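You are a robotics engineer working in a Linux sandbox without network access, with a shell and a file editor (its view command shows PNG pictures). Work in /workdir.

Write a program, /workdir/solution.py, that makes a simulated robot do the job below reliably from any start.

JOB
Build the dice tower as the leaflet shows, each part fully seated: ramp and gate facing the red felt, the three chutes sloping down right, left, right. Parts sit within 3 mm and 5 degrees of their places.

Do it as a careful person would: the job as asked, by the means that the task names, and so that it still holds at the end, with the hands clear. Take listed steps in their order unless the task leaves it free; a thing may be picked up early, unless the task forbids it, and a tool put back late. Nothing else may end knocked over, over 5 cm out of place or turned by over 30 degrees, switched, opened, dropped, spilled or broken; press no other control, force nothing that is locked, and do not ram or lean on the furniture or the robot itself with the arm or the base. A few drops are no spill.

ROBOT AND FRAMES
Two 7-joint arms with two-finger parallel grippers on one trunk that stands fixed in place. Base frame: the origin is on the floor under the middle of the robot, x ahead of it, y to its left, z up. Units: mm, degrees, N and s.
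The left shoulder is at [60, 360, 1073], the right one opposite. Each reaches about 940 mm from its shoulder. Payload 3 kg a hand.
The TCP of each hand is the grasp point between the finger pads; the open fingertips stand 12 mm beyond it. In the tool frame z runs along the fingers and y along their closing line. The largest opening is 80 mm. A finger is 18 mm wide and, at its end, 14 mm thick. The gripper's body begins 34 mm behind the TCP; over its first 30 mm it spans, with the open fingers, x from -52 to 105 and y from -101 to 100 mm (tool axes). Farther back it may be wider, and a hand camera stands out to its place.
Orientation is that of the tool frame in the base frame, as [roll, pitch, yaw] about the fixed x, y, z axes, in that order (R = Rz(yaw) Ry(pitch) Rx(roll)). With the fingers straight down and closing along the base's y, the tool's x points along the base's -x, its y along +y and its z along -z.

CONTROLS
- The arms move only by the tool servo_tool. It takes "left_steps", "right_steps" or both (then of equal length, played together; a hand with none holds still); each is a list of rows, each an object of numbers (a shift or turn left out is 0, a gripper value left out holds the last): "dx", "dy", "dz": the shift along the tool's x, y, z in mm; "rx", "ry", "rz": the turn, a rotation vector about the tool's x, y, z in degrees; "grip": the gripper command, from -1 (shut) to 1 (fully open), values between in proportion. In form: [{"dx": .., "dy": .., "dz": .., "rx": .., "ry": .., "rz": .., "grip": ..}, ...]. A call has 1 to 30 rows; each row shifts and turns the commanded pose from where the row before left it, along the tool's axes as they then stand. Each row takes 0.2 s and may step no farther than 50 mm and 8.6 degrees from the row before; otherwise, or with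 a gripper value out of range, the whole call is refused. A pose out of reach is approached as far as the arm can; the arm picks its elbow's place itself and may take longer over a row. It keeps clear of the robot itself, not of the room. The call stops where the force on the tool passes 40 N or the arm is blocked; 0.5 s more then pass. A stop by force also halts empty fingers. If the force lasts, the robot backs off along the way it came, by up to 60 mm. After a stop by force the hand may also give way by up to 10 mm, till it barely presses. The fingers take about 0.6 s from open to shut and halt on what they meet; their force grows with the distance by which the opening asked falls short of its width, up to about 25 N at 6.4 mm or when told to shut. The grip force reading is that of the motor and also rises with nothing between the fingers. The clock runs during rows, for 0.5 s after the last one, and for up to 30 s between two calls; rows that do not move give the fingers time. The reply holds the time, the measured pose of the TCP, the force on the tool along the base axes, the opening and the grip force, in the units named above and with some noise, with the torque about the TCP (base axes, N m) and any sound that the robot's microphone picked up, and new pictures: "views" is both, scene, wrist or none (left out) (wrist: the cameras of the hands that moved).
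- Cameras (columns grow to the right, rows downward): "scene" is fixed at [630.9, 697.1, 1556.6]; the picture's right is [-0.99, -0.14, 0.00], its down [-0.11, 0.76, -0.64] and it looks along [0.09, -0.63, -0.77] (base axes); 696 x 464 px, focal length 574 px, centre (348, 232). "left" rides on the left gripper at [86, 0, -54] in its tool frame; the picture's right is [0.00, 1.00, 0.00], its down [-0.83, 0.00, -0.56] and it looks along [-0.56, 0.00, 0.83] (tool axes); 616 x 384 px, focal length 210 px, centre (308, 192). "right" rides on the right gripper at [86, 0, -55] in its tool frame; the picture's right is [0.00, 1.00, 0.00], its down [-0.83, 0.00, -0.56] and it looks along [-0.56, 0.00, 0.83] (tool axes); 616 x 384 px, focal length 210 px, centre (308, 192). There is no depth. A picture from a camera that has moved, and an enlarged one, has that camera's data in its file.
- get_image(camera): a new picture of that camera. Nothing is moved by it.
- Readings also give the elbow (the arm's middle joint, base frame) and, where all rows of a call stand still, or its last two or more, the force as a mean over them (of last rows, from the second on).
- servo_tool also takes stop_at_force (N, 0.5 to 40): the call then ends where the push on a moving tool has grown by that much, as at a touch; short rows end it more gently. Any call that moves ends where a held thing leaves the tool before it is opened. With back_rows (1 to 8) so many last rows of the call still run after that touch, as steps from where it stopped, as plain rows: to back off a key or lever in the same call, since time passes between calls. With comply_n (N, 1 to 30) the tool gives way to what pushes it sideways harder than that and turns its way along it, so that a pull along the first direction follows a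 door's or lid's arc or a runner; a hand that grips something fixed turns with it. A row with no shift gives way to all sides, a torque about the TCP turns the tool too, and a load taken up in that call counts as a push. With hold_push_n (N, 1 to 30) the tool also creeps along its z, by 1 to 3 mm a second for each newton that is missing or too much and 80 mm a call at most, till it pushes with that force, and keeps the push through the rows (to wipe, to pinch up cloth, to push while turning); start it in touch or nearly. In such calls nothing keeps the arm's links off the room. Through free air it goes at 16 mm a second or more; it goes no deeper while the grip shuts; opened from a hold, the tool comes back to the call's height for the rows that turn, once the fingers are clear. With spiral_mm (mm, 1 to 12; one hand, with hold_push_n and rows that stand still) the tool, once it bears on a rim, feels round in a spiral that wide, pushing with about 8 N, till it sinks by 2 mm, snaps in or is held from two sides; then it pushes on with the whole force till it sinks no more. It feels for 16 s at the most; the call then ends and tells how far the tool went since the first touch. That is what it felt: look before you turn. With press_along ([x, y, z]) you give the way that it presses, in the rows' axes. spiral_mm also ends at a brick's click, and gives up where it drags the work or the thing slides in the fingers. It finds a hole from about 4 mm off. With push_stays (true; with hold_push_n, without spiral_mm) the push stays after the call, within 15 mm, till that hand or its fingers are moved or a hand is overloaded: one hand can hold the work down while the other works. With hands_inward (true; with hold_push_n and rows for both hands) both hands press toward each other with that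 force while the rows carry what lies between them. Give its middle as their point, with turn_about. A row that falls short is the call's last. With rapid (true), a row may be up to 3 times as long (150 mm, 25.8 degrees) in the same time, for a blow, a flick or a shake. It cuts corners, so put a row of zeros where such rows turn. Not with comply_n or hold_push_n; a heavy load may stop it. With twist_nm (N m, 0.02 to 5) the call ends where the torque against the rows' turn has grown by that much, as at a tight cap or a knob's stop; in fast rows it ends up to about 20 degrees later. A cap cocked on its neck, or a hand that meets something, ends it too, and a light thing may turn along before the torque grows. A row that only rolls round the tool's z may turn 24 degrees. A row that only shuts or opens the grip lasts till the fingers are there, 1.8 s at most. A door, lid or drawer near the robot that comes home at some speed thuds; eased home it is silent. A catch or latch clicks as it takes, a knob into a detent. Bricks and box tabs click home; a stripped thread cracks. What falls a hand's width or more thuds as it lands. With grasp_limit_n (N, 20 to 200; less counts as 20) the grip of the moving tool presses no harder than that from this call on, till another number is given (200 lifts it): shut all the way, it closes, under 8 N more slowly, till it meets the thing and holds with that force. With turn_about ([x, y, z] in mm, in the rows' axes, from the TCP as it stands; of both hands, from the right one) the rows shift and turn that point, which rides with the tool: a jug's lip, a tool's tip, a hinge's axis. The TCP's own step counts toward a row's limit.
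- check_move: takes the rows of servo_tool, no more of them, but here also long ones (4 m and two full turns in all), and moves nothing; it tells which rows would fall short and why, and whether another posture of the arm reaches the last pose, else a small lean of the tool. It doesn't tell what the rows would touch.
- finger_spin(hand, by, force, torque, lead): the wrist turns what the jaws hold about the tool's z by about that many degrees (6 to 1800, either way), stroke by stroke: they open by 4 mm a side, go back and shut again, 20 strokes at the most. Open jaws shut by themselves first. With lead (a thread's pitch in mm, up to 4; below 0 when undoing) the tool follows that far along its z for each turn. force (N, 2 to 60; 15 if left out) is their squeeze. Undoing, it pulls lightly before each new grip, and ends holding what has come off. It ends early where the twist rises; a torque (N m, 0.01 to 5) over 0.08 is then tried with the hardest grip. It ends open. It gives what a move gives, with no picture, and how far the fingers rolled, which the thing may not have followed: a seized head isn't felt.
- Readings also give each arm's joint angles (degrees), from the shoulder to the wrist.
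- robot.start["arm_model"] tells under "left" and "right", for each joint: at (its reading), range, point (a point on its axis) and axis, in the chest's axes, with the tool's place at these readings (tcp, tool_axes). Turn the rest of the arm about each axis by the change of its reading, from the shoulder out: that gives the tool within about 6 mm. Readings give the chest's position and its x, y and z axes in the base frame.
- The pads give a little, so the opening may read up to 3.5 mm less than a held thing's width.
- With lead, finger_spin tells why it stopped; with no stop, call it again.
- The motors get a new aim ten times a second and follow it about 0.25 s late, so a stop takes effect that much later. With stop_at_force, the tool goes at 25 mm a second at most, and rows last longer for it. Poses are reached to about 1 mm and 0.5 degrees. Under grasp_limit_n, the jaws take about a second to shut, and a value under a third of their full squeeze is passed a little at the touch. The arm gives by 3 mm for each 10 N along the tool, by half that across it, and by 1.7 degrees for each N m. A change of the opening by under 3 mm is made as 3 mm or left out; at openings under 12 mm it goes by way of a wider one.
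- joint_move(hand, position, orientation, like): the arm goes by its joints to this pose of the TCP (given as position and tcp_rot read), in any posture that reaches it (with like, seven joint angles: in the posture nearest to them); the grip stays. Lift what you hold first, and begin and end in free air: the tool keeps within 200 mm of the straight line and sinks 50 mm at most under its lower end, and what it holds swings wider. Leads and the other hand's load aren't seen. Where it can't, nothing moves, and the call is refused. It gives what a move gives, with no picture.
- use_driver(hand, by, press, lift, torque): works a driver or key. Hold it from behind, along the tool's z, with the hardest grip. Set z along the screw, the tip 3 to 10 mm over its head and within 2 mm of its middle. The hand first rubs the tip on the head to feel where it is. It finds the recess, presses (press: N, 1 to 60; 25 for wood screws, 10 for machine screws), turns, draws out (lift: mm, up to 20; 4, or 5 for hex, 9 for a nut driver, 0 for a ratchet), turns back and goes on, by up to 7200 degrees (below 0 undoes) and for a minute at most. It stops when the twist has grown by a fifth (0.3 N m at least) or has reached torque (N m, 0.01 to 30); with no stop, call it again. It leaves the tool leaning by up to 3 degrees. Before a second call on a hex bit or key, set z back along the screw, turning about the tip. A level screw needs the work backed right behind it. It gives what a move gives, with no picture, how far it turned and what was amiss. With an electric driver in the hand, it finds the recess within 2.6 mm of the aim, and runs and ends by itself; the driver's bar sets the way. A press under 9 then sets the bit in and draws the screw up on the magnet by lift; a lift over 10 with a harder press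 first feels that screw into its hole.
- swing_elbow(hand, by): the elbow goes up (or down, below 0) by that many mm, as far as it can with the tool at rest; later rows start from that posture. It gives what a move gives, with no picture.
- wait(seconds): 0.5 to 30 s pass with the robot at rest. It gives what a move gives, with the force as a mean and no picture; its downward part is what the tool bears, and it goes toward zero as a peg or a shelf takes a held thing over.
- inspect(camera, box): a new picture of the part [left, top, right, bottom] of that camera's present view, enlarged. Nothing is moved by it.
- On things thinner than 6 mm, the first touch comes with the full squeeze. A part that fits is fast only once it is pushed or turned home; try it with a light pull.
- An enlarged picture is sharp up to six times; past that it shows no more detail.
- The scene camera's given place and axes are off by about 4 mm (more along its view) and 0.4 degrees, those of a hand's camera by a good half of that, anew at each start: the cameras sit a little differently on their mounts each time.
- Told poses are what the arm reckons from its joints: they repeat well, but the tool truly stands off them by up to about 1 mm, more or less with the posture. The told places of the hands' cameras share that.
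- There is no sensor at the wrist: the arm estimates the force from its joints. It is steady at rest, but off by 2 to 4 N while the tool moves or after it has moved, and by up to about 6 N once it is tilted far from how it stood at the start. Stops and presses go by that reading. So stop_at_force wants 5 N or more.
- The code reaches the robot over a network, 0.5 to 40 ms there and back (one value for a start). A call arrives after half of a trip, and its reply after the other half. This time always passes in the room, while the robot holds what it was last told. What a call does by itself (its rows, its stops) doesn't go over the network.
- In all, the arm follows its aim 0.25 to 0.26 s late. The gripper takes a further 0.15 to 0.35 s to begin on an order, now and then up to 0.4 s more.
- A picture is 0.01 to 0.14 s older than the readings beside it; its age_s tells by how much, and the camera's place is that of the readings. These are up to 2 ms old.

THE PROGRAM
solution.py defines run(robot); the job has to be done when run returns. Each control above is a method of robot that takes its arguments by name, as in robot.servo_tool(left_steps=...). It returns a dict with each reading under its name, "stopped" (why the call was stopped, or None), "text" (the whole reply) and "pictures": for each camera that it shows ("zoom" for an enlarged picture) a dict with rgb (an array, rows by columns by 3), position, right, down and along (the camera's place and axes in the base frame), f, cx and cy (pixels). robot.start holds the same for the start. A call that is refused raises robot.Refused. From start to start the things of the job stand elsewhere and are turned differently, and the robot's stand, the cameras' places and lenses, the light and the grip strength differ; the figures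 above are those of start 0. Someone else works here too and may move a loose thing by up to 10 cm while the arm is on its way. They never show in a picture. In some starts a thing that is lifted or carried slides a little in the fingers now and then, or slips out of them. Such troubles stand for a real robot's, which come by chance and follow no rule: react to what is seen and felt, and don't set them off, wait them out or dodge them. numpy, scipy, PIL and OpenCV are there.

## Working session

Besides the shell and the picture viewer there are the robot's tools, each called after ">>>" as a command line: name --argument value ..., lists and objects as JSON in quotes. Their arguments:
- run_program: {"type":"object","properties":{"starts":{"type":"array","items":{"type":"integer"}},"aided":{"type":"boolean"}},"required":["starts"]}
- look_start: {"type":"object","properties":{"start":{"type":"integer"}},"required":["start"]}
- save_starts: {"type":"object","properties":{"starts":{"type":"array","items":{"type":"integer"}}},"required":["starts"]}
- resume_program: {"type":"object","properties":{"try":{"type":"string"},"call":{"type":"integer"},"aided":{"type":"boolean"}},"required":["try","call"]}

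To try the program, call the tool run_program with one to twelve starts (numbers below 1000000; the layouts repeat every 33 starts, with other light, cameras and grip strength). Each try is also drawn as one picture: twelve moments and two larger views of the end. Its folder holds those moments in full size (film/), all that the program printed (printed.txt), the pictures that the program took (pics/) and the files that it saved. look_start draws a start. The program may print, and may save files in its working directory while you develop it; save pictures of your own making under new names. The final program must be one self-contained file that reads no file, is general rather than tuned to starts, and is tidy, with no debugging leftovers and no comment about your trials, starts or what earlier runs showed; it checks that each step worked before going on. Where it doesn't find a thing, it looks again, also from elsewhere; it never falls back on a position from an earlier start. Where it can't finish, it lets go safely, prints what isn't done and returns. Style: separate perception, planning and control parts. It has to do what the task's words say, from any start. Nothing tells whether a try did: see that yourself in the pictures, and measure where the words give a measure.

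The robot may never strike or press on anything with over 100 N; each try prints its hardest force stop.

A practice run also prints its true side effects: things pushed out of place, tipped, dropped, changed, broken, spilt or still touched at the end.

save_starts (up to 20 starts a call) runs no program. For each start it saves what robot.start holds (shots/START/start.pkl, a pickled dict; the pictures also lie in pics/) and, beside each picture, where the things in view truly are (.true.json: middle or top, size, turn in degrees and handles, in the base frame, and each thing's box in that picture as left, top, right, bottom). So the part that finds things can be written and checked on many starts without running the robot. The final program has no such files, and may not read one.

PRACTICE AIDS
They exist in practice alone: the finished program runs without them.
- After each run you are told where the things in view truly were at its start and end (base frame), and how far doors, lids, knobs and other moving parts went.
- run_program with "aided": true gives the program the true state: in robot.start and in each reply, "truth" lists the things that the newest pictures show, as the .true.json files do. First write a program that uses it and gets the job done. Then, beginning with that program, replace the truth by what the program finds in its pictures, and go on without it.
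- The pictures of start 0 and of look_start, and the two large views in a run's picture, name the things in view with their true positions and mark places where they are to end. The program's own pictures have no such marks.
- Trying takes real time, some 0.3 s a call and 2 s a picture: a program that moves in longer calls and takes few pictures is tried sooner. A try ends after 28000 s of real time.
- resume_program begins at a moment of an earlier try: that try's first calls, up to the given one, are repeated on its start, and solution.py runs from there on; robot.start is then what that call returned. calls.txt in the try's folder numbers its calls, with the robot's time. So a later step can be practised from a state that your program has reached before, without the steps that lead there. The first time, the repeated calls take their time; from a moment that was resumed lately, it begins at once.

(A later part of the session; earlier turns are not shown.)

```bash
cd /workdir; cat src/h_job.py
```

```text
from g_act import *
#--


# ======================================================================================
# Control: the job
# ======================================================================================

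# Where each camera looks from: its place relative to the board's middle, the hand's yaw and pitch.
STATIONS = {"left": [((-170, 190, 280), 0, 8), ((-10, 300, 270), -90, 15),
                     ((110, 130, 290), -170, 25), ((-170, 0, 210), 0, -15)],
            "right": [((-170, -170, 280), 0, 8), ((-40, -290, 270), 90, 15), ((60, -150, 290), 175, 25)]}
# Where else it looks from when something hasn't been found.
SEARCH_STATIONS = {"left": [((-260, 330, 260), -30, 8), ((60, 340, 260), -140, 20), ((-130, 110, 270), -120, 20)],
                   "right": [((-130, -60, 270), 130, 20), ((20, -340, 260), 130, 20), ((-260, -310, 260), 30, 8)]}
HOVER = SAG + 14
# Where a part is aimed, relative to its place, at each attempt to seat it.
ATTEMPTS = [(0, 0), (0, 0), (0, 0.6), (0, -0.6), (0.6, 0), (-0.6, 0),
            (0.6, 0.6), (-0.6, -0.6), (-0.6, 0.6), (0.6, -0.6)]
MOST_SURVEYS, MOST_MISSES, MOST_PLANS = 25, 5, 90


class Job:
    def __init__(self, robot):
        self.robot = robot
        self.arms = {hand: Arm(robot, hand) for hand in HANDS}
        self.world = World(None)
        self.planner = Planner(robot.start, self.world)
        self.busy, self.misses, self.plans = None, 0, 0
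        self.doubted = []  # where things have seemed to be missing since the last transfer

    # ---- the whole job -----------------------------------------------------------------

    def build(self):
        """Builds the tower; returns whether a last look round has found it complete."""
        for _ in range(MOST_SURVEYS):
            try:
                self.survey()
                if len(self.world.built) == len(LEAFLET_STEPS):
                    return True
                while len(self.world.built) < len(LEAFLET_STEPS) and self.plans < MOST_PLANS:
                    self.next_move()
            except (Trouble, self.robot.Refused) as trouble:
                print("Looking again:", trouble)
                log("TROUBLE", trouble)
                self.let_go()
            if self.misses >= MOST_MISSES or self.plans >= MOST_PLANS:
                break
        return False

    def next_move(self):
        self.plans += 1
        choice = self.planner.next_transfer()
        if choice is None:
            self.misses += 1
            self.planner.barred.clear()
            raise Trouble("no " + LEAFLET_STEPS[len(self.world.built)].label + " in sight and in reach")
        body, transfer = choice
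        arm = self.use(transfer.hand)
        arm.raise_elbow()
        log(LEAFLET_STEPS[len(self.world.built)].label.upper(), body.shape.name, body, transfer.hand, "final" if transfer.final else "aside", transfer.grasp[:3, 3], "lean", round(lean_of(transfer.source @ transfer.grasp @ FINGERS_DOWN)), round(lean_of(transfer.target @ transfer.grasp @ FINGERS_DOWN)), "yaw", round(swing_and_spin(transfer.source @ transfer.grasp)[1]), round(swing_and_spin(transfer.target @ transfer.grasp)[1]))
        if self.in_reach(arm, body, transfer) and self.pick(arm, body, transfer):
            if transfer.final:
                self.seat(arm, LEAFLET_STEPS[len(self.world.built)], transfer.target)
            else:
                self.set_down(arm, transfer.target)
            self.world.adopt_seated()
            self.misses, self.doubted = 0, []

    def in_reach(self, arm, body, transfer):
        """Asks the arm whether it can make the transfer; if not, the planner is told which end fails."""
        relief, way, here = travel_relief(self.world, body), [], arm.tool
        load = apply(inverse(transfer.grasp), body.shape.feet)
        for where, carrying in ((transfer.source, load[:0]), (transfer.target, load)):
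            tool = where @ transfer.grasp
            above = shift(z=HOVER + 15) @ tool
            ways = [way + [joined(legs), tool]
                    for legs in ways_over(relief, arm.reach, here, above, transfer.width, carrying)]
            way, here = next(filter(arm.can_follow, ways), None), tool
            if way is None:
                self.planner.barred.append((arm.hand, tool))
                return False
        return True

    # ---- getting about -----------------------------------------------------------------

    def try_travel(self, arm, goal, relief=None):
        """Moves the hand over everything to the goal. Returns whether the arm got there."""
        relief = relief or travel_relief(self.world, arm.held)
        for _ in range(3):
            ways = ways_over(relief, arm.reach, arm.tool, goal, arm.opening, arm.load)
            way = next((legs for legs in ways if arm.can_follow([joined(legs)])), None)
            if way is None:
                arm.raise_elbow()
            elif not arm.follow(way, 25 if arm.held else 35):
                raise Trouble("the arm was stopped on its way")
            if np.all(np.less(gap(arm.tool, goal), (4, 3))):
                return True
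        return False

    def travel(self, arm, goal):
        if not self.try_travel(arm, goal):
            self.planner.barred.append((arm.hand, goal))
            raise Trouble("the arm can't get there")

    def park(self, arm):
        """Brings the hand back beside the trunk, with the arm in an easy posture."""
        rest = tool_pose(arm.reach.shoulder + [370, 80 * arm.reach.side, 10])
        if gap(arm.tool, rest)[0] < 20:
            return
        arm.raise_elbow()
        if not self.try_travel(arm, rest):
            arm.follow([shift(z=max(rest[2, 3] + 40 - arm.tool[2, 3], 0)) @ arm.tool], 20)
        if np.abs(arm.joints[[0, 2]]).max() > 30 or gap(arm.tool, rest)[0] > 20:
            arm.unwind(rest)

    def use(self, hand):
        """Gets the other arm out of this one's way."""
        if self.busy != hand:
            self.park(self.arms[HANDS[1 - HANDS.index(hand)]])
            self.busy = hand
        return self.arms[hand]

    def let_go(self):
        """Sets down what a hand still holds: at a free spot if it can get to one, else where it is."""
        arm = self.arms.get(self.busy)
        for tries_left in (3, 2, 1, 0):
            try:
                if arm and arm.held and tries_left:
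                    arm.follow([shift(z=25) @ arm.tool], 5)
                    self.set_down(arm, self.planner.resting_place(arm.held, arm.hand, arm.grasp, arm.width))
                elif arm and arm.held:
                    height = arm.held.bottom - self.world.board.top
                    arm.follow([shift(z=-height) @ arm.tool], 4, stop_at_force=7)
                    self.release(arm)
            except (Trouble, self.robot.Refused) as trouble:
                print("While setting down:", trouble)
                log("TROUBLE2", trouble)

    def stand_clear(self):
        for arm in self.arms.values():
            try:
                self.park(arm)
            except (Trouble, self.robot.Refused) as trouble:
                print("The %s arm is not parked: %s" % (arm.hand, trouble))

    # ---- looking -----------------------------------------------------------------------

    def survey(self):
        """Looks from all round and finds the board, the base, what is built and the loose parts."""
        world = self.world
        if world.board is None:
            self.find_the_board()
        pictures, details = self.go_round()
        balance_on_board(pictures, world)
        if not (find_base_again(pictures, world) if world.base else self.calibrate(pictures, details)):
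            self.misses += 1
            raise Trouble("the base is not in sight")
        self.take_stock(pictures)

    def calibrate(self, pictures, details):
        """Finds the base, and with it how the hands' cameras sit; then the leaflet. Returns whether the base shows."""
        world, cameras = self.world, [arm.camera for arm in self.arms.values()]
        find_board(pictures, world)
        balance_on_board(pictures, world)
        where = find_base(pictures, world)[1]
        if where is None:
            return False
        base = Body(BASE, where)
        score = fit([base], pictures + details, (), doubt(8, (0.3, 0.3, 8)), (5, 3, 1.5, 0.6, 0.6), cameras)
        log("calibration score", score)
        if score < 0.42:
            for camera in cameras:
                camera.mount = np.eye(4)
            return False
        world.base = base
        find_board(pictures, world)
        world.board.pose[2, 3] = base.pose[2, 3] - 0.5
        world.leaflet = find_leaflet(pictures, world.board)
        log("calibrated", base, world.board, world.leaflet, *[arm.camera.mount[:3, 3] for arm in self.arms.values()])
        return True

    def find_the_board(self):
        """Looks for the board from where the hands are; after a miss, from higher up and farther ahead."""
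        if self.misses:
            for arm in self.arms.values():
                arm.follow([tool_pose(arm.tool[:3, 3] + [15, 0, 30], pitch=-8 * self.misses)], 20)
        pictures = [arm.look() for arm in self.arms.values()]
        pictures.append(Picture(self.robot.get_image(camera="scene")["pictures"]["scene"], Camera()))
        for picture in pictures:
            balance_on_room(picture)
        self.world.board = find_board_roughly(pictures)
        if self.world.board is None:
            self.misses += 1
            raise Trouble("the work board is not in sight")

    def go_round(self):
        """Pictures from all stations and, till the cameras are calibrated, enlarged ones of the base."""
        world, pictures, details = self.world, [], []
        relief = survey_relief(world)
        aside = 25 * min(self.misses, 2) * turn("z", 130 * self.misses)[:3, 0] + 10 * min(self.misses, 3) * UP
        for hand in sorted(HANDS, key=lambda hand: hand != self.busy):
            arm = self.use(hand)
            self.try_travel(arm, clear_of(relief, arm.reach, arm.tool, arm.opening), relief)
            arm.open(FULL_OPENING)
            for lens, yaw, pitch in STATIONS[hand] + SEARCH_STATIONS[hand] * (self.misses > 0):
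                tool = arm.reach.viewpoint(world.board.middle + lens + aside, yaw, pitch)
                tool = clear_of(relief, arm.reach, tool, arm.opening)
                if not self.try_travel(arm, tool, relief):
                    self.park(arm)
                    self.try_travel(arm, tool, relief)
                pictures.append(arm.look())
                felt = None if world.base else find_felt(pictures, world.board)
                if felt is not None:
                    details.append(arm.look(felt[:3, 3], 90))
        return pictures, details

    def take_stock(self, pictures):
        world = self.world
        coming = [Body(step.shape, world.place(step)) for step in LEAFLET_STEPS[len(world.built):][:1]]
        missing = [is_missing(body, pictures, world.tower + coming) for body in world.built]
        del world.built[(missing + [True]).index(True):]
        steps = LEAFLET_STEPS[len(world.built):]
        hints = [Body(step.shape, shift(z=rise) @ world.place(step))
                 for step in steps[:1] + steps[-1:] for rise in (0, step.entry / 2, step.entry)]
        wanted = [step.shape for step in steps]
        world.loose = find_loose_parts(wanted, pictures, world, 120 + 40 * self.misses, hints) if wanted else []
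        world.adopt_seated()
        log("stock", len(world.built), len(world.loose), world.base)

    def look_at_part(self, arm, body, picture=None):
        """Corrects a part's pose from close by. Returns whether it lies the way round that was believed."""
        picture, believed = picture or arm.look(body.middle, body.shape.radius + 6), body.pose
        score = fit([body], [picture], self.world.kit, doubt(2.2, 2.7), (3.5, 1.2, 0.45))
        log("  part", score, twist_between(believed, body.pose) * [1, 1, 1, 57.3, 57.3, 57.3])
        if score < 0.44:
            body.pose = believed
            self.planner.barred.append((arm.hand, arm.tool))
            raise Trouble("the %s is not where it should be" % body.shape.name)
        take_likeliest(body, [picture], self.world.kit)
        return gap(believed, body.pose)[1] < 45

    def look_at_seated(self, arm, body):
        """Measures a part just let go of; where it isn't plain which way it faces, from other sides too."""
        picture = arm.look(body.middle, 55)
        find_tower_again(self.world, picture)
        self.look_at_part(arm, body, picture)
        for yaw in yaw_of(self.world.base.pose) + np.array([90, -90, 0, 180]):
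            if not is_plain(body):
                tool = arm.reach.viewpoint(body.middle + apply(turn("z", yaw), (-100, 0, 150)), yaw, 0)
                if self.try_travel(arm, clear_of(travel_relief(self.world), arm.reach, tool, arm.opening)):
                    self.look_at_part(arm, body)

    def check_surroundings(self, arm):
        """Looks whether things still stand where they did; one that a survey has since borne out is trusted."""
        picture = arm.look()
        for body in besides(self.world.kit, arm.held):
            trusted = any(np.linalg.norm(body.middle - middle) < 4 for middle in self.doubted)
            if not trusted and is_missing(body, [picture], self.world.kit):
                self.doubted.append(body.middle)
                raise Trouble("the %s has been moved" % body.shape.name)

    def look_at_hand(self, arm, picture=None):
        """Measures how the held part sits in the fingers. Returns whether it could be made out."""
        picture = picture or arm.look(arm.held.middle - SAG / 2 * UP, arm.held.shape.radius + 12)
        seen = find_in_hand(arm.held, picture, self.world.tower)
        arm.grasp = inverse(arm.held.pose) @ arm.tool
        return seen

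    def look_at_joint(self, arm, step, radius):
        """Measures the held part and the place for it in one picture."""
        picture = arm.look((arm.held.middle + self.world.place(step)[:3, 3]) / 2, radius)
        if not (self.look_at_hand(arm, picture) and find_tower_again(self.world, picture)):
            self.planner.barred.append((arm.hand, arm.tool))
            raise Trouble("the %s or the place for it doesn't show as expected" % step.label)

    # ---- handling ----------------------------------------------------------------------

    def pick(self, arm, body, transfer):
        """Takes the part and lifts it a little. Returns False if a close look calls for another plan."""
        world = self.world
        body.pose = transfer.source
        relief = Relief(world.board, world.things(body), body)
        tool = body.pose @ transfer.grasp
        above = body.top - tool[2, 3] + 34
        opening = roomy_opening(relief, tool, transfer.width)
        self.travel(arm, drawn_out(tool, above))
        arm.open(opening)
        self.check_surroundings(arm)
        if not self.look_at_part(arm, body):
            return False
        tool = body.pose @ transfer.grasp
        room = grip_room(relief, tool[None], np.array([transfer.width]), FINGER_SLACK)[0]
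        tool = shift(z=np.clip(-room, 0, 5)) @ tool
        arm.follow([drawn_out(tool, above - 8), tool], 5, stop_at_force=9)
        if gap(arm.tool, tool)[0] < 5.5 and arm.close_on(body, transfer.width):
            arm.follow([shift(z=HOVER) @ arm.tool], 6)
            if not self.look_at_hand(arm):
                raise Trouble("the held %s can't be made out" % body.shape.name)
            return True
        arm.open(opening)
        arm.follow([drawn_out(arm.tool, above)], 6)
        self.planner.barred.append((arm.hand, tool))
        raise Trouble("the fingers didn't get hold of the %s" % body.shape.name)

    def seat(self, arm, step, target):
        """Lowers the held part into its place in the tower, and lets go once it is down."""
        world, body = self.world, arm.held
        twin = inverse(world.place(step)) @ target

        def tool_at(height):
            return world.aim(step) @ shift(*aside, height) @ twin @ arm.grasp

        for aside in ATTEMPTS:
            for _ in range(4):
                self.travel(arm, tool_at(step.entry + HOVER))
                self.look_at_joint(arm, step, 66)
                if not self.has_room(arm, world.aim(step) @ twin):
                    raise Trouble("the %s has shifted too far in the fingers" % body.shape.name)
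                if np.all(np.less(gap(arm.tool, tool_at(step.entry + HOVER)), (8, 6))):
                    break
            arm.follow([tool_at(step.entry + 12), tool_at(step.entry + 4)], 4, stop_at_force=9)
            self.look_at_joint(arm, step, 52)
            if np.any(np.greater(gap(arm.tool, tool_at(step.entry + 4)), (3, 3))):
                arm.follow([shift(z=HOVER) @ arm.tool], 5)
                continue
            touched = not arm.follow([tool_at(step.entry + 1.2), tool_at(-0.8)], 1.6, stop_at_force=8)
            if touched and 1.5 <= world.offset(body, step)[2, 3] < step.guided:  # it has entered, but rubs
                log("  rubs", world.offset(body, step)[:3, 3])
                arm.follow([tool_at(-0.8)], 0.8, stop_at_force=16)
            log("  seat", aside, world.offset(body, step)[:3, 3], yaw_of(world.offset(body, step)), lean_of(world.offset(body, step)))
            if world.offset(body, step)[2, 3] < step.guided:  # pulling it out now could lift the tower along
                self.release(arm)
                self.look_at_seated(arm, body)
                log("  placed", 1.0, world.offset(body, step)[:3, 3], yaw_of(world.offset(body, step)), lean_of(world.offset(body, step)))
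                return
            arm.follow([shift(z=step.entry + HOVER - world.offset(body, step)[2, 3]) @ arm.tool], 4)
        raise Trouble("the %s doesn't go in" % step.label)

    def has_room(self, arm, target):
        """Whether the hand has room at the target with the part as it now sits in the fingers."""
        relief = Relief(self.world.board, self.world.things(arm.held), Body(arm.held.shape, target))
        tool = (target @ arm.grasp)[None]
        return grip_room(relief, tool, np.array([arm.width]), 3)[0] > -4 and arm.reach.posture(tool).strain[0] < 1.15

    def set_down(self, arm, target):
        """Sets the held part down on the board and lets go."""
        body = arm.held
        self.travel(arm, shift(z=HOVER) @ target @ arm.grasp)
        self.look_at_hand(arm)
        if not self.has_room(arm, target):
            target = self.planner.resting_place(body, arm.hand, arm.grasp, arm.width)
            self.travel(arm, shift(z=HOVER) @ target @ arm.grasp)
        if arm.follow([shift(z=12) @ target @ arm.grasp, shift(z=4) @ target @ arm.grasp], 4, stop_at_force=9):
            arm.follow([shift(z=-1.5) @ target @ arm.grasp], 1.6, stop_at_force=7)
        self.release(arm)
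        self.look_at_part(arm, body)

    def release(self, arm):
        body, relief = arm.held, Relief(self.world.board, self.world.things(arm.held), arm.held)
        arm.open(roomy_opening(relief, arm.tool, arm.width))
        arm.follow([drawn_out(arm.tool, body.top - arm.tool[2, 3] + 32)], 6)


def run(robot):
    job = Job(robot)
    done = job.build()
    if job.world.board is not None:
        job.stand_clear()
    if not done:
        print("Not done:", ", ".join(step.label for step in LEAFLET_STEPS[len(job.world.built):]) or "the last check")
```

```bash
cd /workdir; cat src/head.txt src/a_geom.py src/b_kit.py
```

```text
"""Builds the dice tower of the leaflet: ramp, gatehouse, three chutes with storeys between, crown and fence.

Perception fits models of the kit to the pictures of the hands' cameras. Planning chooses an arm, a grasp
and, if need be, a stop on the way for each part. Control carries that out, checks each step by sight
and by feel, and looks round afresh whenever something is not as believed.
"""
import itertools

import cv2
import numpy as np
from scipy import ndimage
from scipy.linalg import block_diag
from scipy.spatial import ConvexHull
from scipy.spatial.transform import Rotation, Slerp

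# ======================================================================================
# Geometry: poses are 4 x 4 matrices in mm, angles are in degrees
# ======================================================================================

UP = np.array([0.0, 0.0, 1.0])


def turn(axis, degrees):
    """Pose that turns about the x, y or z axis."""
    return pose(Rotation.from_euler(axis, degrees, degrees=True).as_matrix())


def shift(x=0.0, y=0.0, z=0.0):
    return pose(position=(x, y, z))


def pose(rotation=np.eye(3), position=(0, 0, 0)):
    result = np.eye(4)
    result[:3, :3], result[:3, 3] = rotation, position
    return result


def inverse(T):
    return np.linalg.inv(T)


def apply(T, points):
    return np.asarray(points, float) @ T[:3, :3].T + T[:3, 3]


def nudged(T, twist):
    """T shifted by twist[:3] and turned about its own origin by twist[3:] (radians)."""
    return pose((Rotation.from_rotvec(twist[3:]) * Rotation.from_matrix(T[:3, :3])).as_matrix(), T[:3, 3] + twist[:3])


def twist_between(A, B):
    """The twist for which nudged(A, twist) is B."""
    return np.r_[B[:3, 3] - A[:3, 3], Rotation.from_matrix(B[:3, :3] @ A[:3, :3].T).as_rotvec()]


def gap(A, B):
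    """Distance and angle between two poses."""
    twist = twist_between(A, B)
    return np.linalg.norm(twist[:3]), np.degrees(np.linalg.norm(twist[3:]))


def joined(legs):
    """One string of poses from legs that are poses or strings of poses."""
    return np.concatenate([np.reshape(leg, (-1, 4, 4)) for leg in legs])


def evenly(way, step, step_turn):
    """Poses along a way after its first, none more than so many mm and degrees from the one before."""
    steps = np.cumsum([0] + [max(*np.divide(gap(A, B), (step, step_turn)), 1e-6) for A, B in zip(way, way[1:])])
    marks = np.linspace(0, steps[-1], int(steps[-1]) + 2)[1:]
    rotations = Slerp(steps, Rotation.from_matrix(way[:, :3, :3]))(marks).as_matrix()
    positions = np.transpose([np.interp(marks, steps, way[:, axis, 3]) for axis in range(3)])
    return list(map(pose, rotations, positions))


def yaw_of(T):
    return np.degrees(np.arctan2(T[1, 0] - T[0, 1], T[0, 0] + T[1, 1]))


def levelled(T):
    return shift(*T[:3, 3]) @ turn("z", yaw_of(T))


def unit(vectors):
    return vectors / np.maximum(np.linalg.norm(vectors, axis=-1, keepdims=True), 1e-9)


def wrap(degrees):
    return (degrees + 180) % 360 - 180


def lean_of(T):  # DEV
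    return np.degrees(np.arccos(np.clip(T[2, 2], -1, 1)))  # DEV
def log(*items):  # DEV
    def show(x):  # DEV
        if hasattr(x, "pose"):  # DEV
            return f"[{x.middle[0]:.1f} {x.middle[1]:.1f} {x.middle[2]:.1f} y{yaw_of(x.pose):.1f} l{lean_of(x.pose):.1f}]"  # DEV
        return str(np.round(x, 2).tolist()).replace(",", "") if isinstance(x, (np.ndarray, float, np.floating, tuple)) else str(x)  # DEV
    LOG.append(" ".join(map(show, items)))  # DEV
LOG = []  # DEV
from a_geom import *
#--


# ======================================================================================
# The kit: every thing is a union of convex blocks. Its origin is the middle of its
# underside; seen from the felt, x points right and y away.
# ======================================================================================

def box(x, y, z):
    return np.array(list(itertools.product(x, y, z)), float)


def bar(section, x):
    """A (y, z) section drawn out along x."""
    return np.array([(end, y, z) for end in x for y, z in section], float)


def mirrored(block):
    return [block, block * [-1, 1, 1]]


def around(block, quarters=range(4)):
    return [apply(turn("z", 90 * quarter), block) for quarter in quarters]


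class Blocks:
    """Convex blocks that points and rays can be tested against."""

    def __init__(self, blocks):
        self.blocks = blocks
        self.faces = [np.unique(ConvexHull(block).equations.round(5) + 0.0, axis=0) for block in blocks]
        most = max(len(faces) for faces in self.faces)
        self.planes = np.array([np.resize(faces, (most, 4)) for faces in self.faces], np.float32)
        corners = np.vstack(blocks)
        self.corners = corners[ConvexHull(corners).vertices]
        self.middle = (corners.min(0) + corners.max(0)) / 2
        self.size = np.ptp(corners, axis=0)
        self.radius = np.linalg.norm(corners - self.middle, axis=1).max()

    def outside(self, points):
        """Roughly how far points lie outside; below zero inside."""
        return (np.tensordot(points, self.planes[..., :3], (-1, -1)) + self.planes[..., 3]).max(-1).min(-1)

    def cast(self, origin, rays):
        """Distance, surface normal and block number where each ray first hits."""
        slope = np.tensordot(self.planes[..., :3], rays.astype(np.float32), (-1, -1))
        slope[np.abs(slope) < 1e-7] = 1e-7
        reach = -(self.planes[..., :3] @ origin + self.planes[..., 3]).astype(np.float32)[..., None] / slope
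        entries = np.where(slope < 0, reach, -np.inf)
        entry = entries.max(1)
        entry[(entry >= np.where(slope > 0, reach, np.inf).min(1)) | (entry <= 0)] = np.inf
        block, ray = entry.argmin(0), np.arange(len(rays))
        return entry[block, ray], self.planes[block, entries[block, :, ray].argmax(1), :3], block


class Shape(Blocks):
    """A thing's blocks, with points along its edges, inside it (core) and just round it (halo).

    colour: one name, or one for each block. folds: how many turns about z leave it the same.
    pinches: (closing axis, middle of the pads, width, cost) of the ways in which it may be held.
    """

    def __init__(self, name, colour, blocks, folds=1, pinches=(), spacing=2.5):
        super().__init__(blocks)
        self.name, self.folds, self.pinches = name, folds, pinches
        self.paint = [colour] * len(blocks) if isinstance(colour, str) else colour
        self.colour = self.paint[0]
        self.edges, self.tangents = self._edge_points(spacing)
        self.twins = [turn("z", 360 / folds * k) for k in range(folds)]
        self.hull = Blocks([self.corners])
        cloud = self.middle + np.random.default_rng(0).uniform(-1, 1, (6000, 3)) * (self.size / 2 + 8)
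        rim = self.edges[self.hull.outside(self.edges) > -0.1]
        self.feet = np.vstack([self.corners, rim[::len(rim) // 80 + 1]])
        self.core = cloud[self.outside(cloud) < -1][:200]
        self.halo = cloud[np.abs(self.hull.outside(cloud) - 5) < 3][:200]

    def _edge_points(self, spacing):
        points, tangents = [], []
        for block, faces in zip(self.blocks, self.faces):
            on_face = np.abs(block @ faces[:, :3].T + faces[:, 3]) < 0.01
            for i, j in itertools.combinations(range(len(block)), 2):
                length = np.linalg.norm(block[j] - block[i])
                if (on_face[i] & on_face[j]).sum() >= 2 and length > 3:
                    count = max(int(length / spacing), 1)
                    points += [block[i] + (block[j] - block[i]) * (k + 0.5) / count for k in range(count)]
                    tangents += [(block[j] - block[i]) / length] * count
        points, tangents = np.array(points), np.array(tangents)
        across = unit(np.cross(tangents, [0.31, 0.57, 0.76]))
        angles = np.linspace(0, 2 * np.pi, 48, endpoint=False)
        filled = np.mean([self.outside(points + 0.1 * (np.cos(a) * across + np.sin(a) * np.cross(tangents, across)))
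                          < 1e-3 for a in angles], axis=0)
        crease = np.flatnonzero((np.abs(filled - 0.5) > 0.05) & (filled < 0.95))
        crease = crease[np.unique(points[crease].round(1), axis=0, return_index=True)[1]]
        return points[crease], tangents[crease]

    def rests(self, tipping=5):
        """Its poses on a level top, middle over the origin, that bear a tilt of so many degrees."""
        poses, weight = {}, self.core.mean(0)
        for *normal, offset in self.hull.faces[0]:
            lying = pose(Rotation.align_vectors([-UP], [normal])[0].as_matrix())
            lying = shift(*-apply(lying, self.middle)[:2], -offset) @ lying
            corners, centre = apply(lying, self.corners), apply(lying, weight)
            sides = ConvexHull(corners[corners[:, 2] < 0.05, :2]).equations
            if -(sides @ [*centre[:2], 1]).max() > centre[2] * np.tan(np.radians(tipping)):
                poses[max(tuple((twin[:3, :3] @ normal).round(1)) for twin in self.twins)] = lying
        return list(poses.values())


OUTER, BORE, SOCKET, SOCKET_DEPTH, LIP_HEIGHT = 28.0, 23.0, 26.4, 6.3, 6.0
FLOOR, TOWER_Y, SLOT_Y, SLOT_TOP = 4.2, 47.4, -72.95, 21.5
BOARD_SIZE = (550.0, 320.0, 9.0)
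LOW_RING_PINCHES = {13: 0, 16: 0.7, 7: 1.5, 21: 5, -2: 8, 26: 10}


def lip(z):
    """One side of the chamfered lip that the next ring slips over."""
    section = [(BORE, 0), (25.3, 0), (25.3, LIP_HEIGHT - 1.9), (24.05, LIP_HEIGHT), (BORE, LIP_HEIGHT)]
    return np.array([(side * y, y, z + rise) for side in (-1, 1) for y, rise in section])


def walls(height, quarters=range(4)):
    return (around(box((-OUTER, OUTER), (BORE, OUTER), (SOCKET_DEPTH, height)), quarters)
            + around(box((-OUTER, OUTER), (SOCKET, OUTER), (0, SOCKET_DEPTH)), quarters))


def ring_pinches(costs):
    """Pinches across a ring at these heights, each with its cost."""
    return [(axis, np.r_[np.roll([0, aside], axis), z], 2 * OUTER, cost + abs(aside) / 8)
            for axis in (0, 1) for z, cost in costs.items() for aside in (0, -12, 12)]


def make_base():
    blocks = [box((-36.9, 36.9), (-82.4, 82.4), (0.2, FLOOR - 0.2))]
    blocks += mirrored(box((29.6, 36.9), (-63.4, 14.05), (2, 18.95)))
    blocks += mirrored(box((29.6, 36.9), (-82.4, -63.4), (2, 20.9)))
    for side in (-1, 1):
        jamb = [(4.35, 2), (9.45, 2), (9.45, SLOT_TOP), (5.95, SLOT_TOP), (4.35, SLOT_TOP - 2.1)]
        blocks += mirrored(bar([(SLOT_Y + side * y, z) for y, z in jamb], (22, 29.6)))
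    stub = lip(FLOOR) * [1, -1, 1]
    stub[:5, 0] = 16.9
    for block in around(lip(FLOOR), (0, 1, 3)) + mirrored(stub):
        block[block[:, 2] == FLOOR, 2] -= 0.2
        blocks.append(block + [0, TOWER_Y, 0])
    felt = box((-29, 29), (-64.4, 17.3), (FLOOR - 0.2, FLOOR + 0.3))
    return Shape("base", ["grey"] * len(blocks) + ["red"], blocks + [felt], spacing=3)


def make_gatehouse():
    front = (-OUTER, -BORE)
    blocks = walls(51, (0, 1, 3)) + around(lip(51)) + [box((-17, 17), front, (36, 51))]
    blocks += mirrored(box((17, OUTER), front, (SOCKET_DEPTH, 51)))
    blocks += mirrored(box((17, OUTER), (-OUTER, -SOCKET), (0, SOCKET_DEPTH)))
    blocks += mirrored(np.array([(x, y, z) for y in front for x, z in ((17, 28), (17, 36), (7, 36))]))
    pinches = [pinch for pinch in ring_pinches({42: 0, 33: 0.7, 14: 2.5}) if pinch[0] == 0 or pinch[1][2] > 40]
    return Shape("gatehouse", "grey", blocks, 1, pinches)


def make_chute():
    slope = bar([(BORE, 23.1), (-1.1, 8.9), (-1.1, 7.5), (BORE, 7.5)], (-BORE, BORE))
    return Shape("chute", "orange", walls(18) + around(lip(18)) + around(slope, [1]), 1, ring_pinches(LOW_RING_PINCHES))


def make_crown():
    blocks = walls(18)
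    for span in ((-OUTER, -16.1), (-5.9, 5.9), (16.1, OUTER)):
        blocks += around(box(span, (BORE, OUTER), (18, 26)))
    return Shape("crown", "purple", blocks, 4, ring_pinches(LOW_RING_PINCHES))


def make_fence():
    blocks = [np.vstack([box((-29, 29), (-4, 4), (1.2, 21.9)), box((-27.8, 27.8), (-2.8, 2.8), [0])])]
    for span in ((3.05, 13), (19.1, 29)):
        blocks += mirrored(box(span, (-4, 4), (21.9, 28.8)))
    pinches = [(0, (0, y, z), 58.0, max(z - 27, 0) / 3 + abs(y) / 4)
               for z in (16, 23, 28, 30) for y in (0, -7, 7, -8.5, 8.5)]
    return Shape("fence", "purple", blocks, 2, pinches + [(1, (x, 0, 16), 8.0, 1) for x in (0, -15, 15)], spacing=2)


def make_ramp():
    wedge = bar([(-22.5, 0), (22.5, 0), (22.5, 32), (15, 32), (-22.5, 1.9)], (-22.5, 22.5))
    pinches = [(0, (0, y, z), 45.0, 0.7 * rank)
               for rank, (y, z) in enumerate(((10, 17.5), (12, 20), (8, 12), (12, 13), (0, 9), (15, 26)))]
    pinches += [(2, (x, y, 16), 32.0, 2) for x in (-12, 0, 12) for y in (10, 14)]
    return Shape("ramp", "orange", [wedge], 1, pinches, spacing=1.5)


def make_board():
    half_x, half_y, thickness = BOARD_SIZE[0] / 2, BOARD_SIZE[1] / 2, BOARD_SIZE[2]
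    mat = box((6.2 - half_x, half_x - 6.2), (6.2 - half_y, half_y - 6.2), (-0.3, 0))
    return Shape("board", "green", [mat], 2, spacing=thickness)


BASE, BOARD, RAMP, GATEHOUSE = make_base(), make_board(), make_ramp(), make_gatehouse()
CHUTE, CROWN, FENCE = make_chute(), make_crown(), make_fence()
STOREY = Shape("storey", "grey", walls(30) + around(lip(30)), 4, ring_pinches({18: 0, 11: 1.5, 27: 3, 4: 4}))
FELT = Blocks(BASE.blocks[-1:])


class Step:
    """One step of the leaflet: a part and its place on the base.

    entry: how deep it slides in. guided: below what height over its place it can't go astray any more.
    back: how far it is aimed behind its place.
    play: by how many mm and degrees it may be aimed off the part below; None if it goes on the base alone.
    """

    def __init__(self, label, shape, y, z, entry=LIP_HEIGHT, guided=LIP_HEIGHT - 1.5, yaw=0, play=0.6, back=0.0):
        self.label, self.shape, self.place = label, shape, shift(0, y, FLOOR + z) @ turn("z", yaw)
        self.entry, self.guided, self.play, self.back = entry, guided, play, back


LEAFLET_STEPS = [
    Step("ramp", RAMP, TOWER_Y, 0, play=None),
    Step("gatehouse", GATEHOUSE, TOWER_Y, 0, entry=32 - SOCKET_DEPTH, play=0, back=0.5),
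    Step("first chute", CHUTE, TOWER_Y, 51),
    Step("first storey", STOREY, TOWER_Y, 69),
    Step("second chute", CHUTE, TOWER_Y, 99, yaw=180),
    Step("second storey", STOREY, TOWER_Y, 117),
    Step("third chute", CHUTE, TOWER_Y, 147),
    Step("crown", CROWN, TOWER_Y, 165),
    Step("fence", FENCE, SLOT_Y, 0, entry=SLOT_TOP - FLOOR, guided=11, play=None),
]


class Body:
    """A shape at a pose in the robot's base frame."""

    def __init__(self, shape, where):
        self.shape, self.pose = shape, where
        self.support = 0.0  # summed over all looks, how well this pose and each look-alike were borne out

    @property
    def middle(self):
        return apply(self.pose, self.shape.middle)

    @property
    def top(self):
        return apply(self.pose, self.shape.corners)[:, 2].max()

    @property
    def bottom(self):
        return apply(self.pose, self.shape.corners)[:, 2].min()

    def cast(self, origin, rays):
        distance, normal, block = self.shape.cast(apply(inverse(self.pose), origin), rays @ self.pose[:3, :3])
        return distance, normal @ self.pose[:3, :3].T, block

    def bears(self, other):
        """Whether the other body lies on this one."""
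        sunk = apply(inverse(self.pose) @ shift(z=-5) @ other.pose, other.shape.feet)
        return other.middle[2] > self.middle[2] + 3 and self.shape.hull.outside(sunk).min() < -1.5

    def hides(self, origin, points):
        """Which points lie behind this body, seen from the origin."""
        rays = unit(points - origin)
        near = np.linalg.norm(np.cross(rays, self.middle - origin), axis=1) < self.shape.radius
        hidden = np.zeros(len(points), bool)
        if near.any():
            hidden[near] = self.cast(origin, rays[near])[0] < np.linalg.norm(points[near] - origin, axis=1) - 1
        return hidden


def besides(bodies, *left_out):
    return [body for body in bodies if body is not None and body not in left_out]


# The hand, in the tool frame, as boxes ((x), (y), (z)). A finger's y counts from its pad.
FINGER = [((-9, 9), (0, 15), (-5.5, 10.5)), ((-6, 6), (0, 15), (10.5, 12.5)),
          ((-10, 10), (8, 22), (-14, -5.5)), ((-10.5, 10.5), (11, 26.5), (-34, -14))]
PALM = [((-18, 18), (-103, 103), (-45, -34)), ((-24, 24), (-104, 104), (-70, -45)),
        ((-31, 31), (-104, 104), (-110, -70)), ((-52, -28), (-17, 17), (-81, -42)),
        ((74, 110), (-14, 14), (-82, -46)), ((28, 80), (-8, 8), (-98, -62)),
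        ((-48, 48), (-100, 100), (-150, -110))]
PAD_MIDDLE = 3.5
LENS = pose([[0, -0.8266, -0.5628], [1, 0, 0], [0, -0.5628, 0.8266]], (85.7, 0, -54.6))


def hand_boxes(opening):
    """The corners of the fingers' boxes, then of the palm's."""
    finger = [box(*spans) + [0, opening / 2, 0] for spans in FINGER]
    return finger + [block * [1, -1, 1] for block in finger] + [box(*spans) for spans in PALM]


def drawn_out(tools, distance):
    """The tool moved the steepest way in which its fingers can slide off what is between them."""
    drawn = tools.copy()
    drawn[..., :3, 3] += distance * unit(UP - tools[..., :3, 1] * tools[..., 2:3, 1])
    return drawn


# ======================================================================================
# What is known of the table
# ======================================================================================

class World:
    """The board, the leaflet, the base with the parts built on it, and the loose parts."""

    def __init__(self, board):
        self.board, self.leaflet, self.base = board, None, None
        self.built, self.loose = [], []

    @property
    def tower(self):
        """The base and what is built on it, topmost first."""
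        return besides(self.built[::-1] + [self.base])

    @property
    def kit(self):
        return self.tower + self.loose

    @property
    def height(self):
        return max(body.top for body in self.tower)

    def things(self, *without):
        return besides([self.leaflet] + self.kit, *without)

    def place(self, step):
        return self.base.pose @ step.place

    def offset(self, body, step):
        """The body's pose relative to its place in that step."""
        offsets = [inverse(self.place(step)) @ body.pose @ twin for twin in body.shape.twins]
        return max(offsets, key=np.trace)

    def aim(self, step):
        """Where the next part is to go: as near to its place as the part below allows."""
        if step.play is None:
            return self.place(step)
        below = LEAFLET_STEPS[len(self.built) - 1]
        offset = below.place @ self.offset(self.built[-1], below) @ inverse(below.place)
        astray = np.r_[(apply(offset, step.place[:3, 3]) - step.place[:3, 3])[:2], yaw_of(offset)]
        x, y, yaw = astray - astray.clip(-step.play, step.play)
        return self.base.pose @ shift(x, y + step.back) @ step.place @ turn("z", yaw)

    def adopt_seated(self):
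        """Counts as built the loose parts that sit in their places, in the leaflet's order."""
        for step in LEAFLET_STEPS[len(self.built):]:
            for body in self.loose:
                offset = self.offset(body, step)
                if (body.shape is step.shape and np.hypot(*offset[:2, 3]) < 2.7 and abs(offset[2, 3]) < 1.6
                        and gap(offset, np.eye(4))[1] < 4):
                    body.pose = self.place(step) @ shift(*offset[:2, 3]) @ turn("z", yaw_of(offset))
                    self.loose.remove(body)
                    self.built.append(body)
                    break
            else:
                return

    def beyond(self, points):
        """How far points lie outside the board, seen from above; below zero inside."""
        return (np.abs(apply(inverse(self.board.pose), points)[..., :2]) - np.array(BOARD_SIZE[:2]) / 2).max(-1)


class Relief:
    """The height of the table and of whatever stands on it, millimetre by millimetre."""

    HALF = np.array([500, 600])

    def __init__(self, board, bodies, covered=None):
        """What the body `covered` would cover is left out: the hand that holds it can't touch that."""
        self.low, table = board.pose[:2, 3] - self.HALF, board.pose[2, 3] - BOARD_SIZE[2]
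        self.heights = np.full(2 * self.HALF, table, np.float32)
        blocks = [apply(board.pose, box(*[(-size / 2, size / 2) for size in BOARD_SIZE[:2]], [0]))]
        blocks += [apply(body.pose, block) for body in bodies for block in body.shape.blocks]
        for block in sorted(blocks, key=lambda block: block[:, 2].max()):
            self._paint(block, max(block[:, 2].max(), table))
        if covered is not None:
            self._paint(apply(covered.pose, covered.shape.corners), table)
        self._widened = {}

    def _paint(self, corners, height):
        outline = cv2.convexHull(((corners[:, :2] - self.low)[:, ::-1] * 16).round().astype(np.int32))
        cv2.fillConvexPoly(self.heights, outline, float(height), shift=4)

    def cells(self, points):
        cells = (points[..., :2] - self.low + 0.5).astype(int).clip(0, 2 * self.HALF - 1)
        return cells[..., 0], cells[..., 1]

    def headroom(self, points, margin=(0, 0.0)):
        """For each set of points, how far it could sink and keep a margin (sideways, upward) from everything."""
        if margin not in self._widened:
            self._widened[margin] = cv2.dilate(self.heights, np.ones((2 * margin[0] + 1,) * 2)) + margin[1]
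        return (points[..., 2] - self._widened[margin][self.cells(points)]).min(-1)
```

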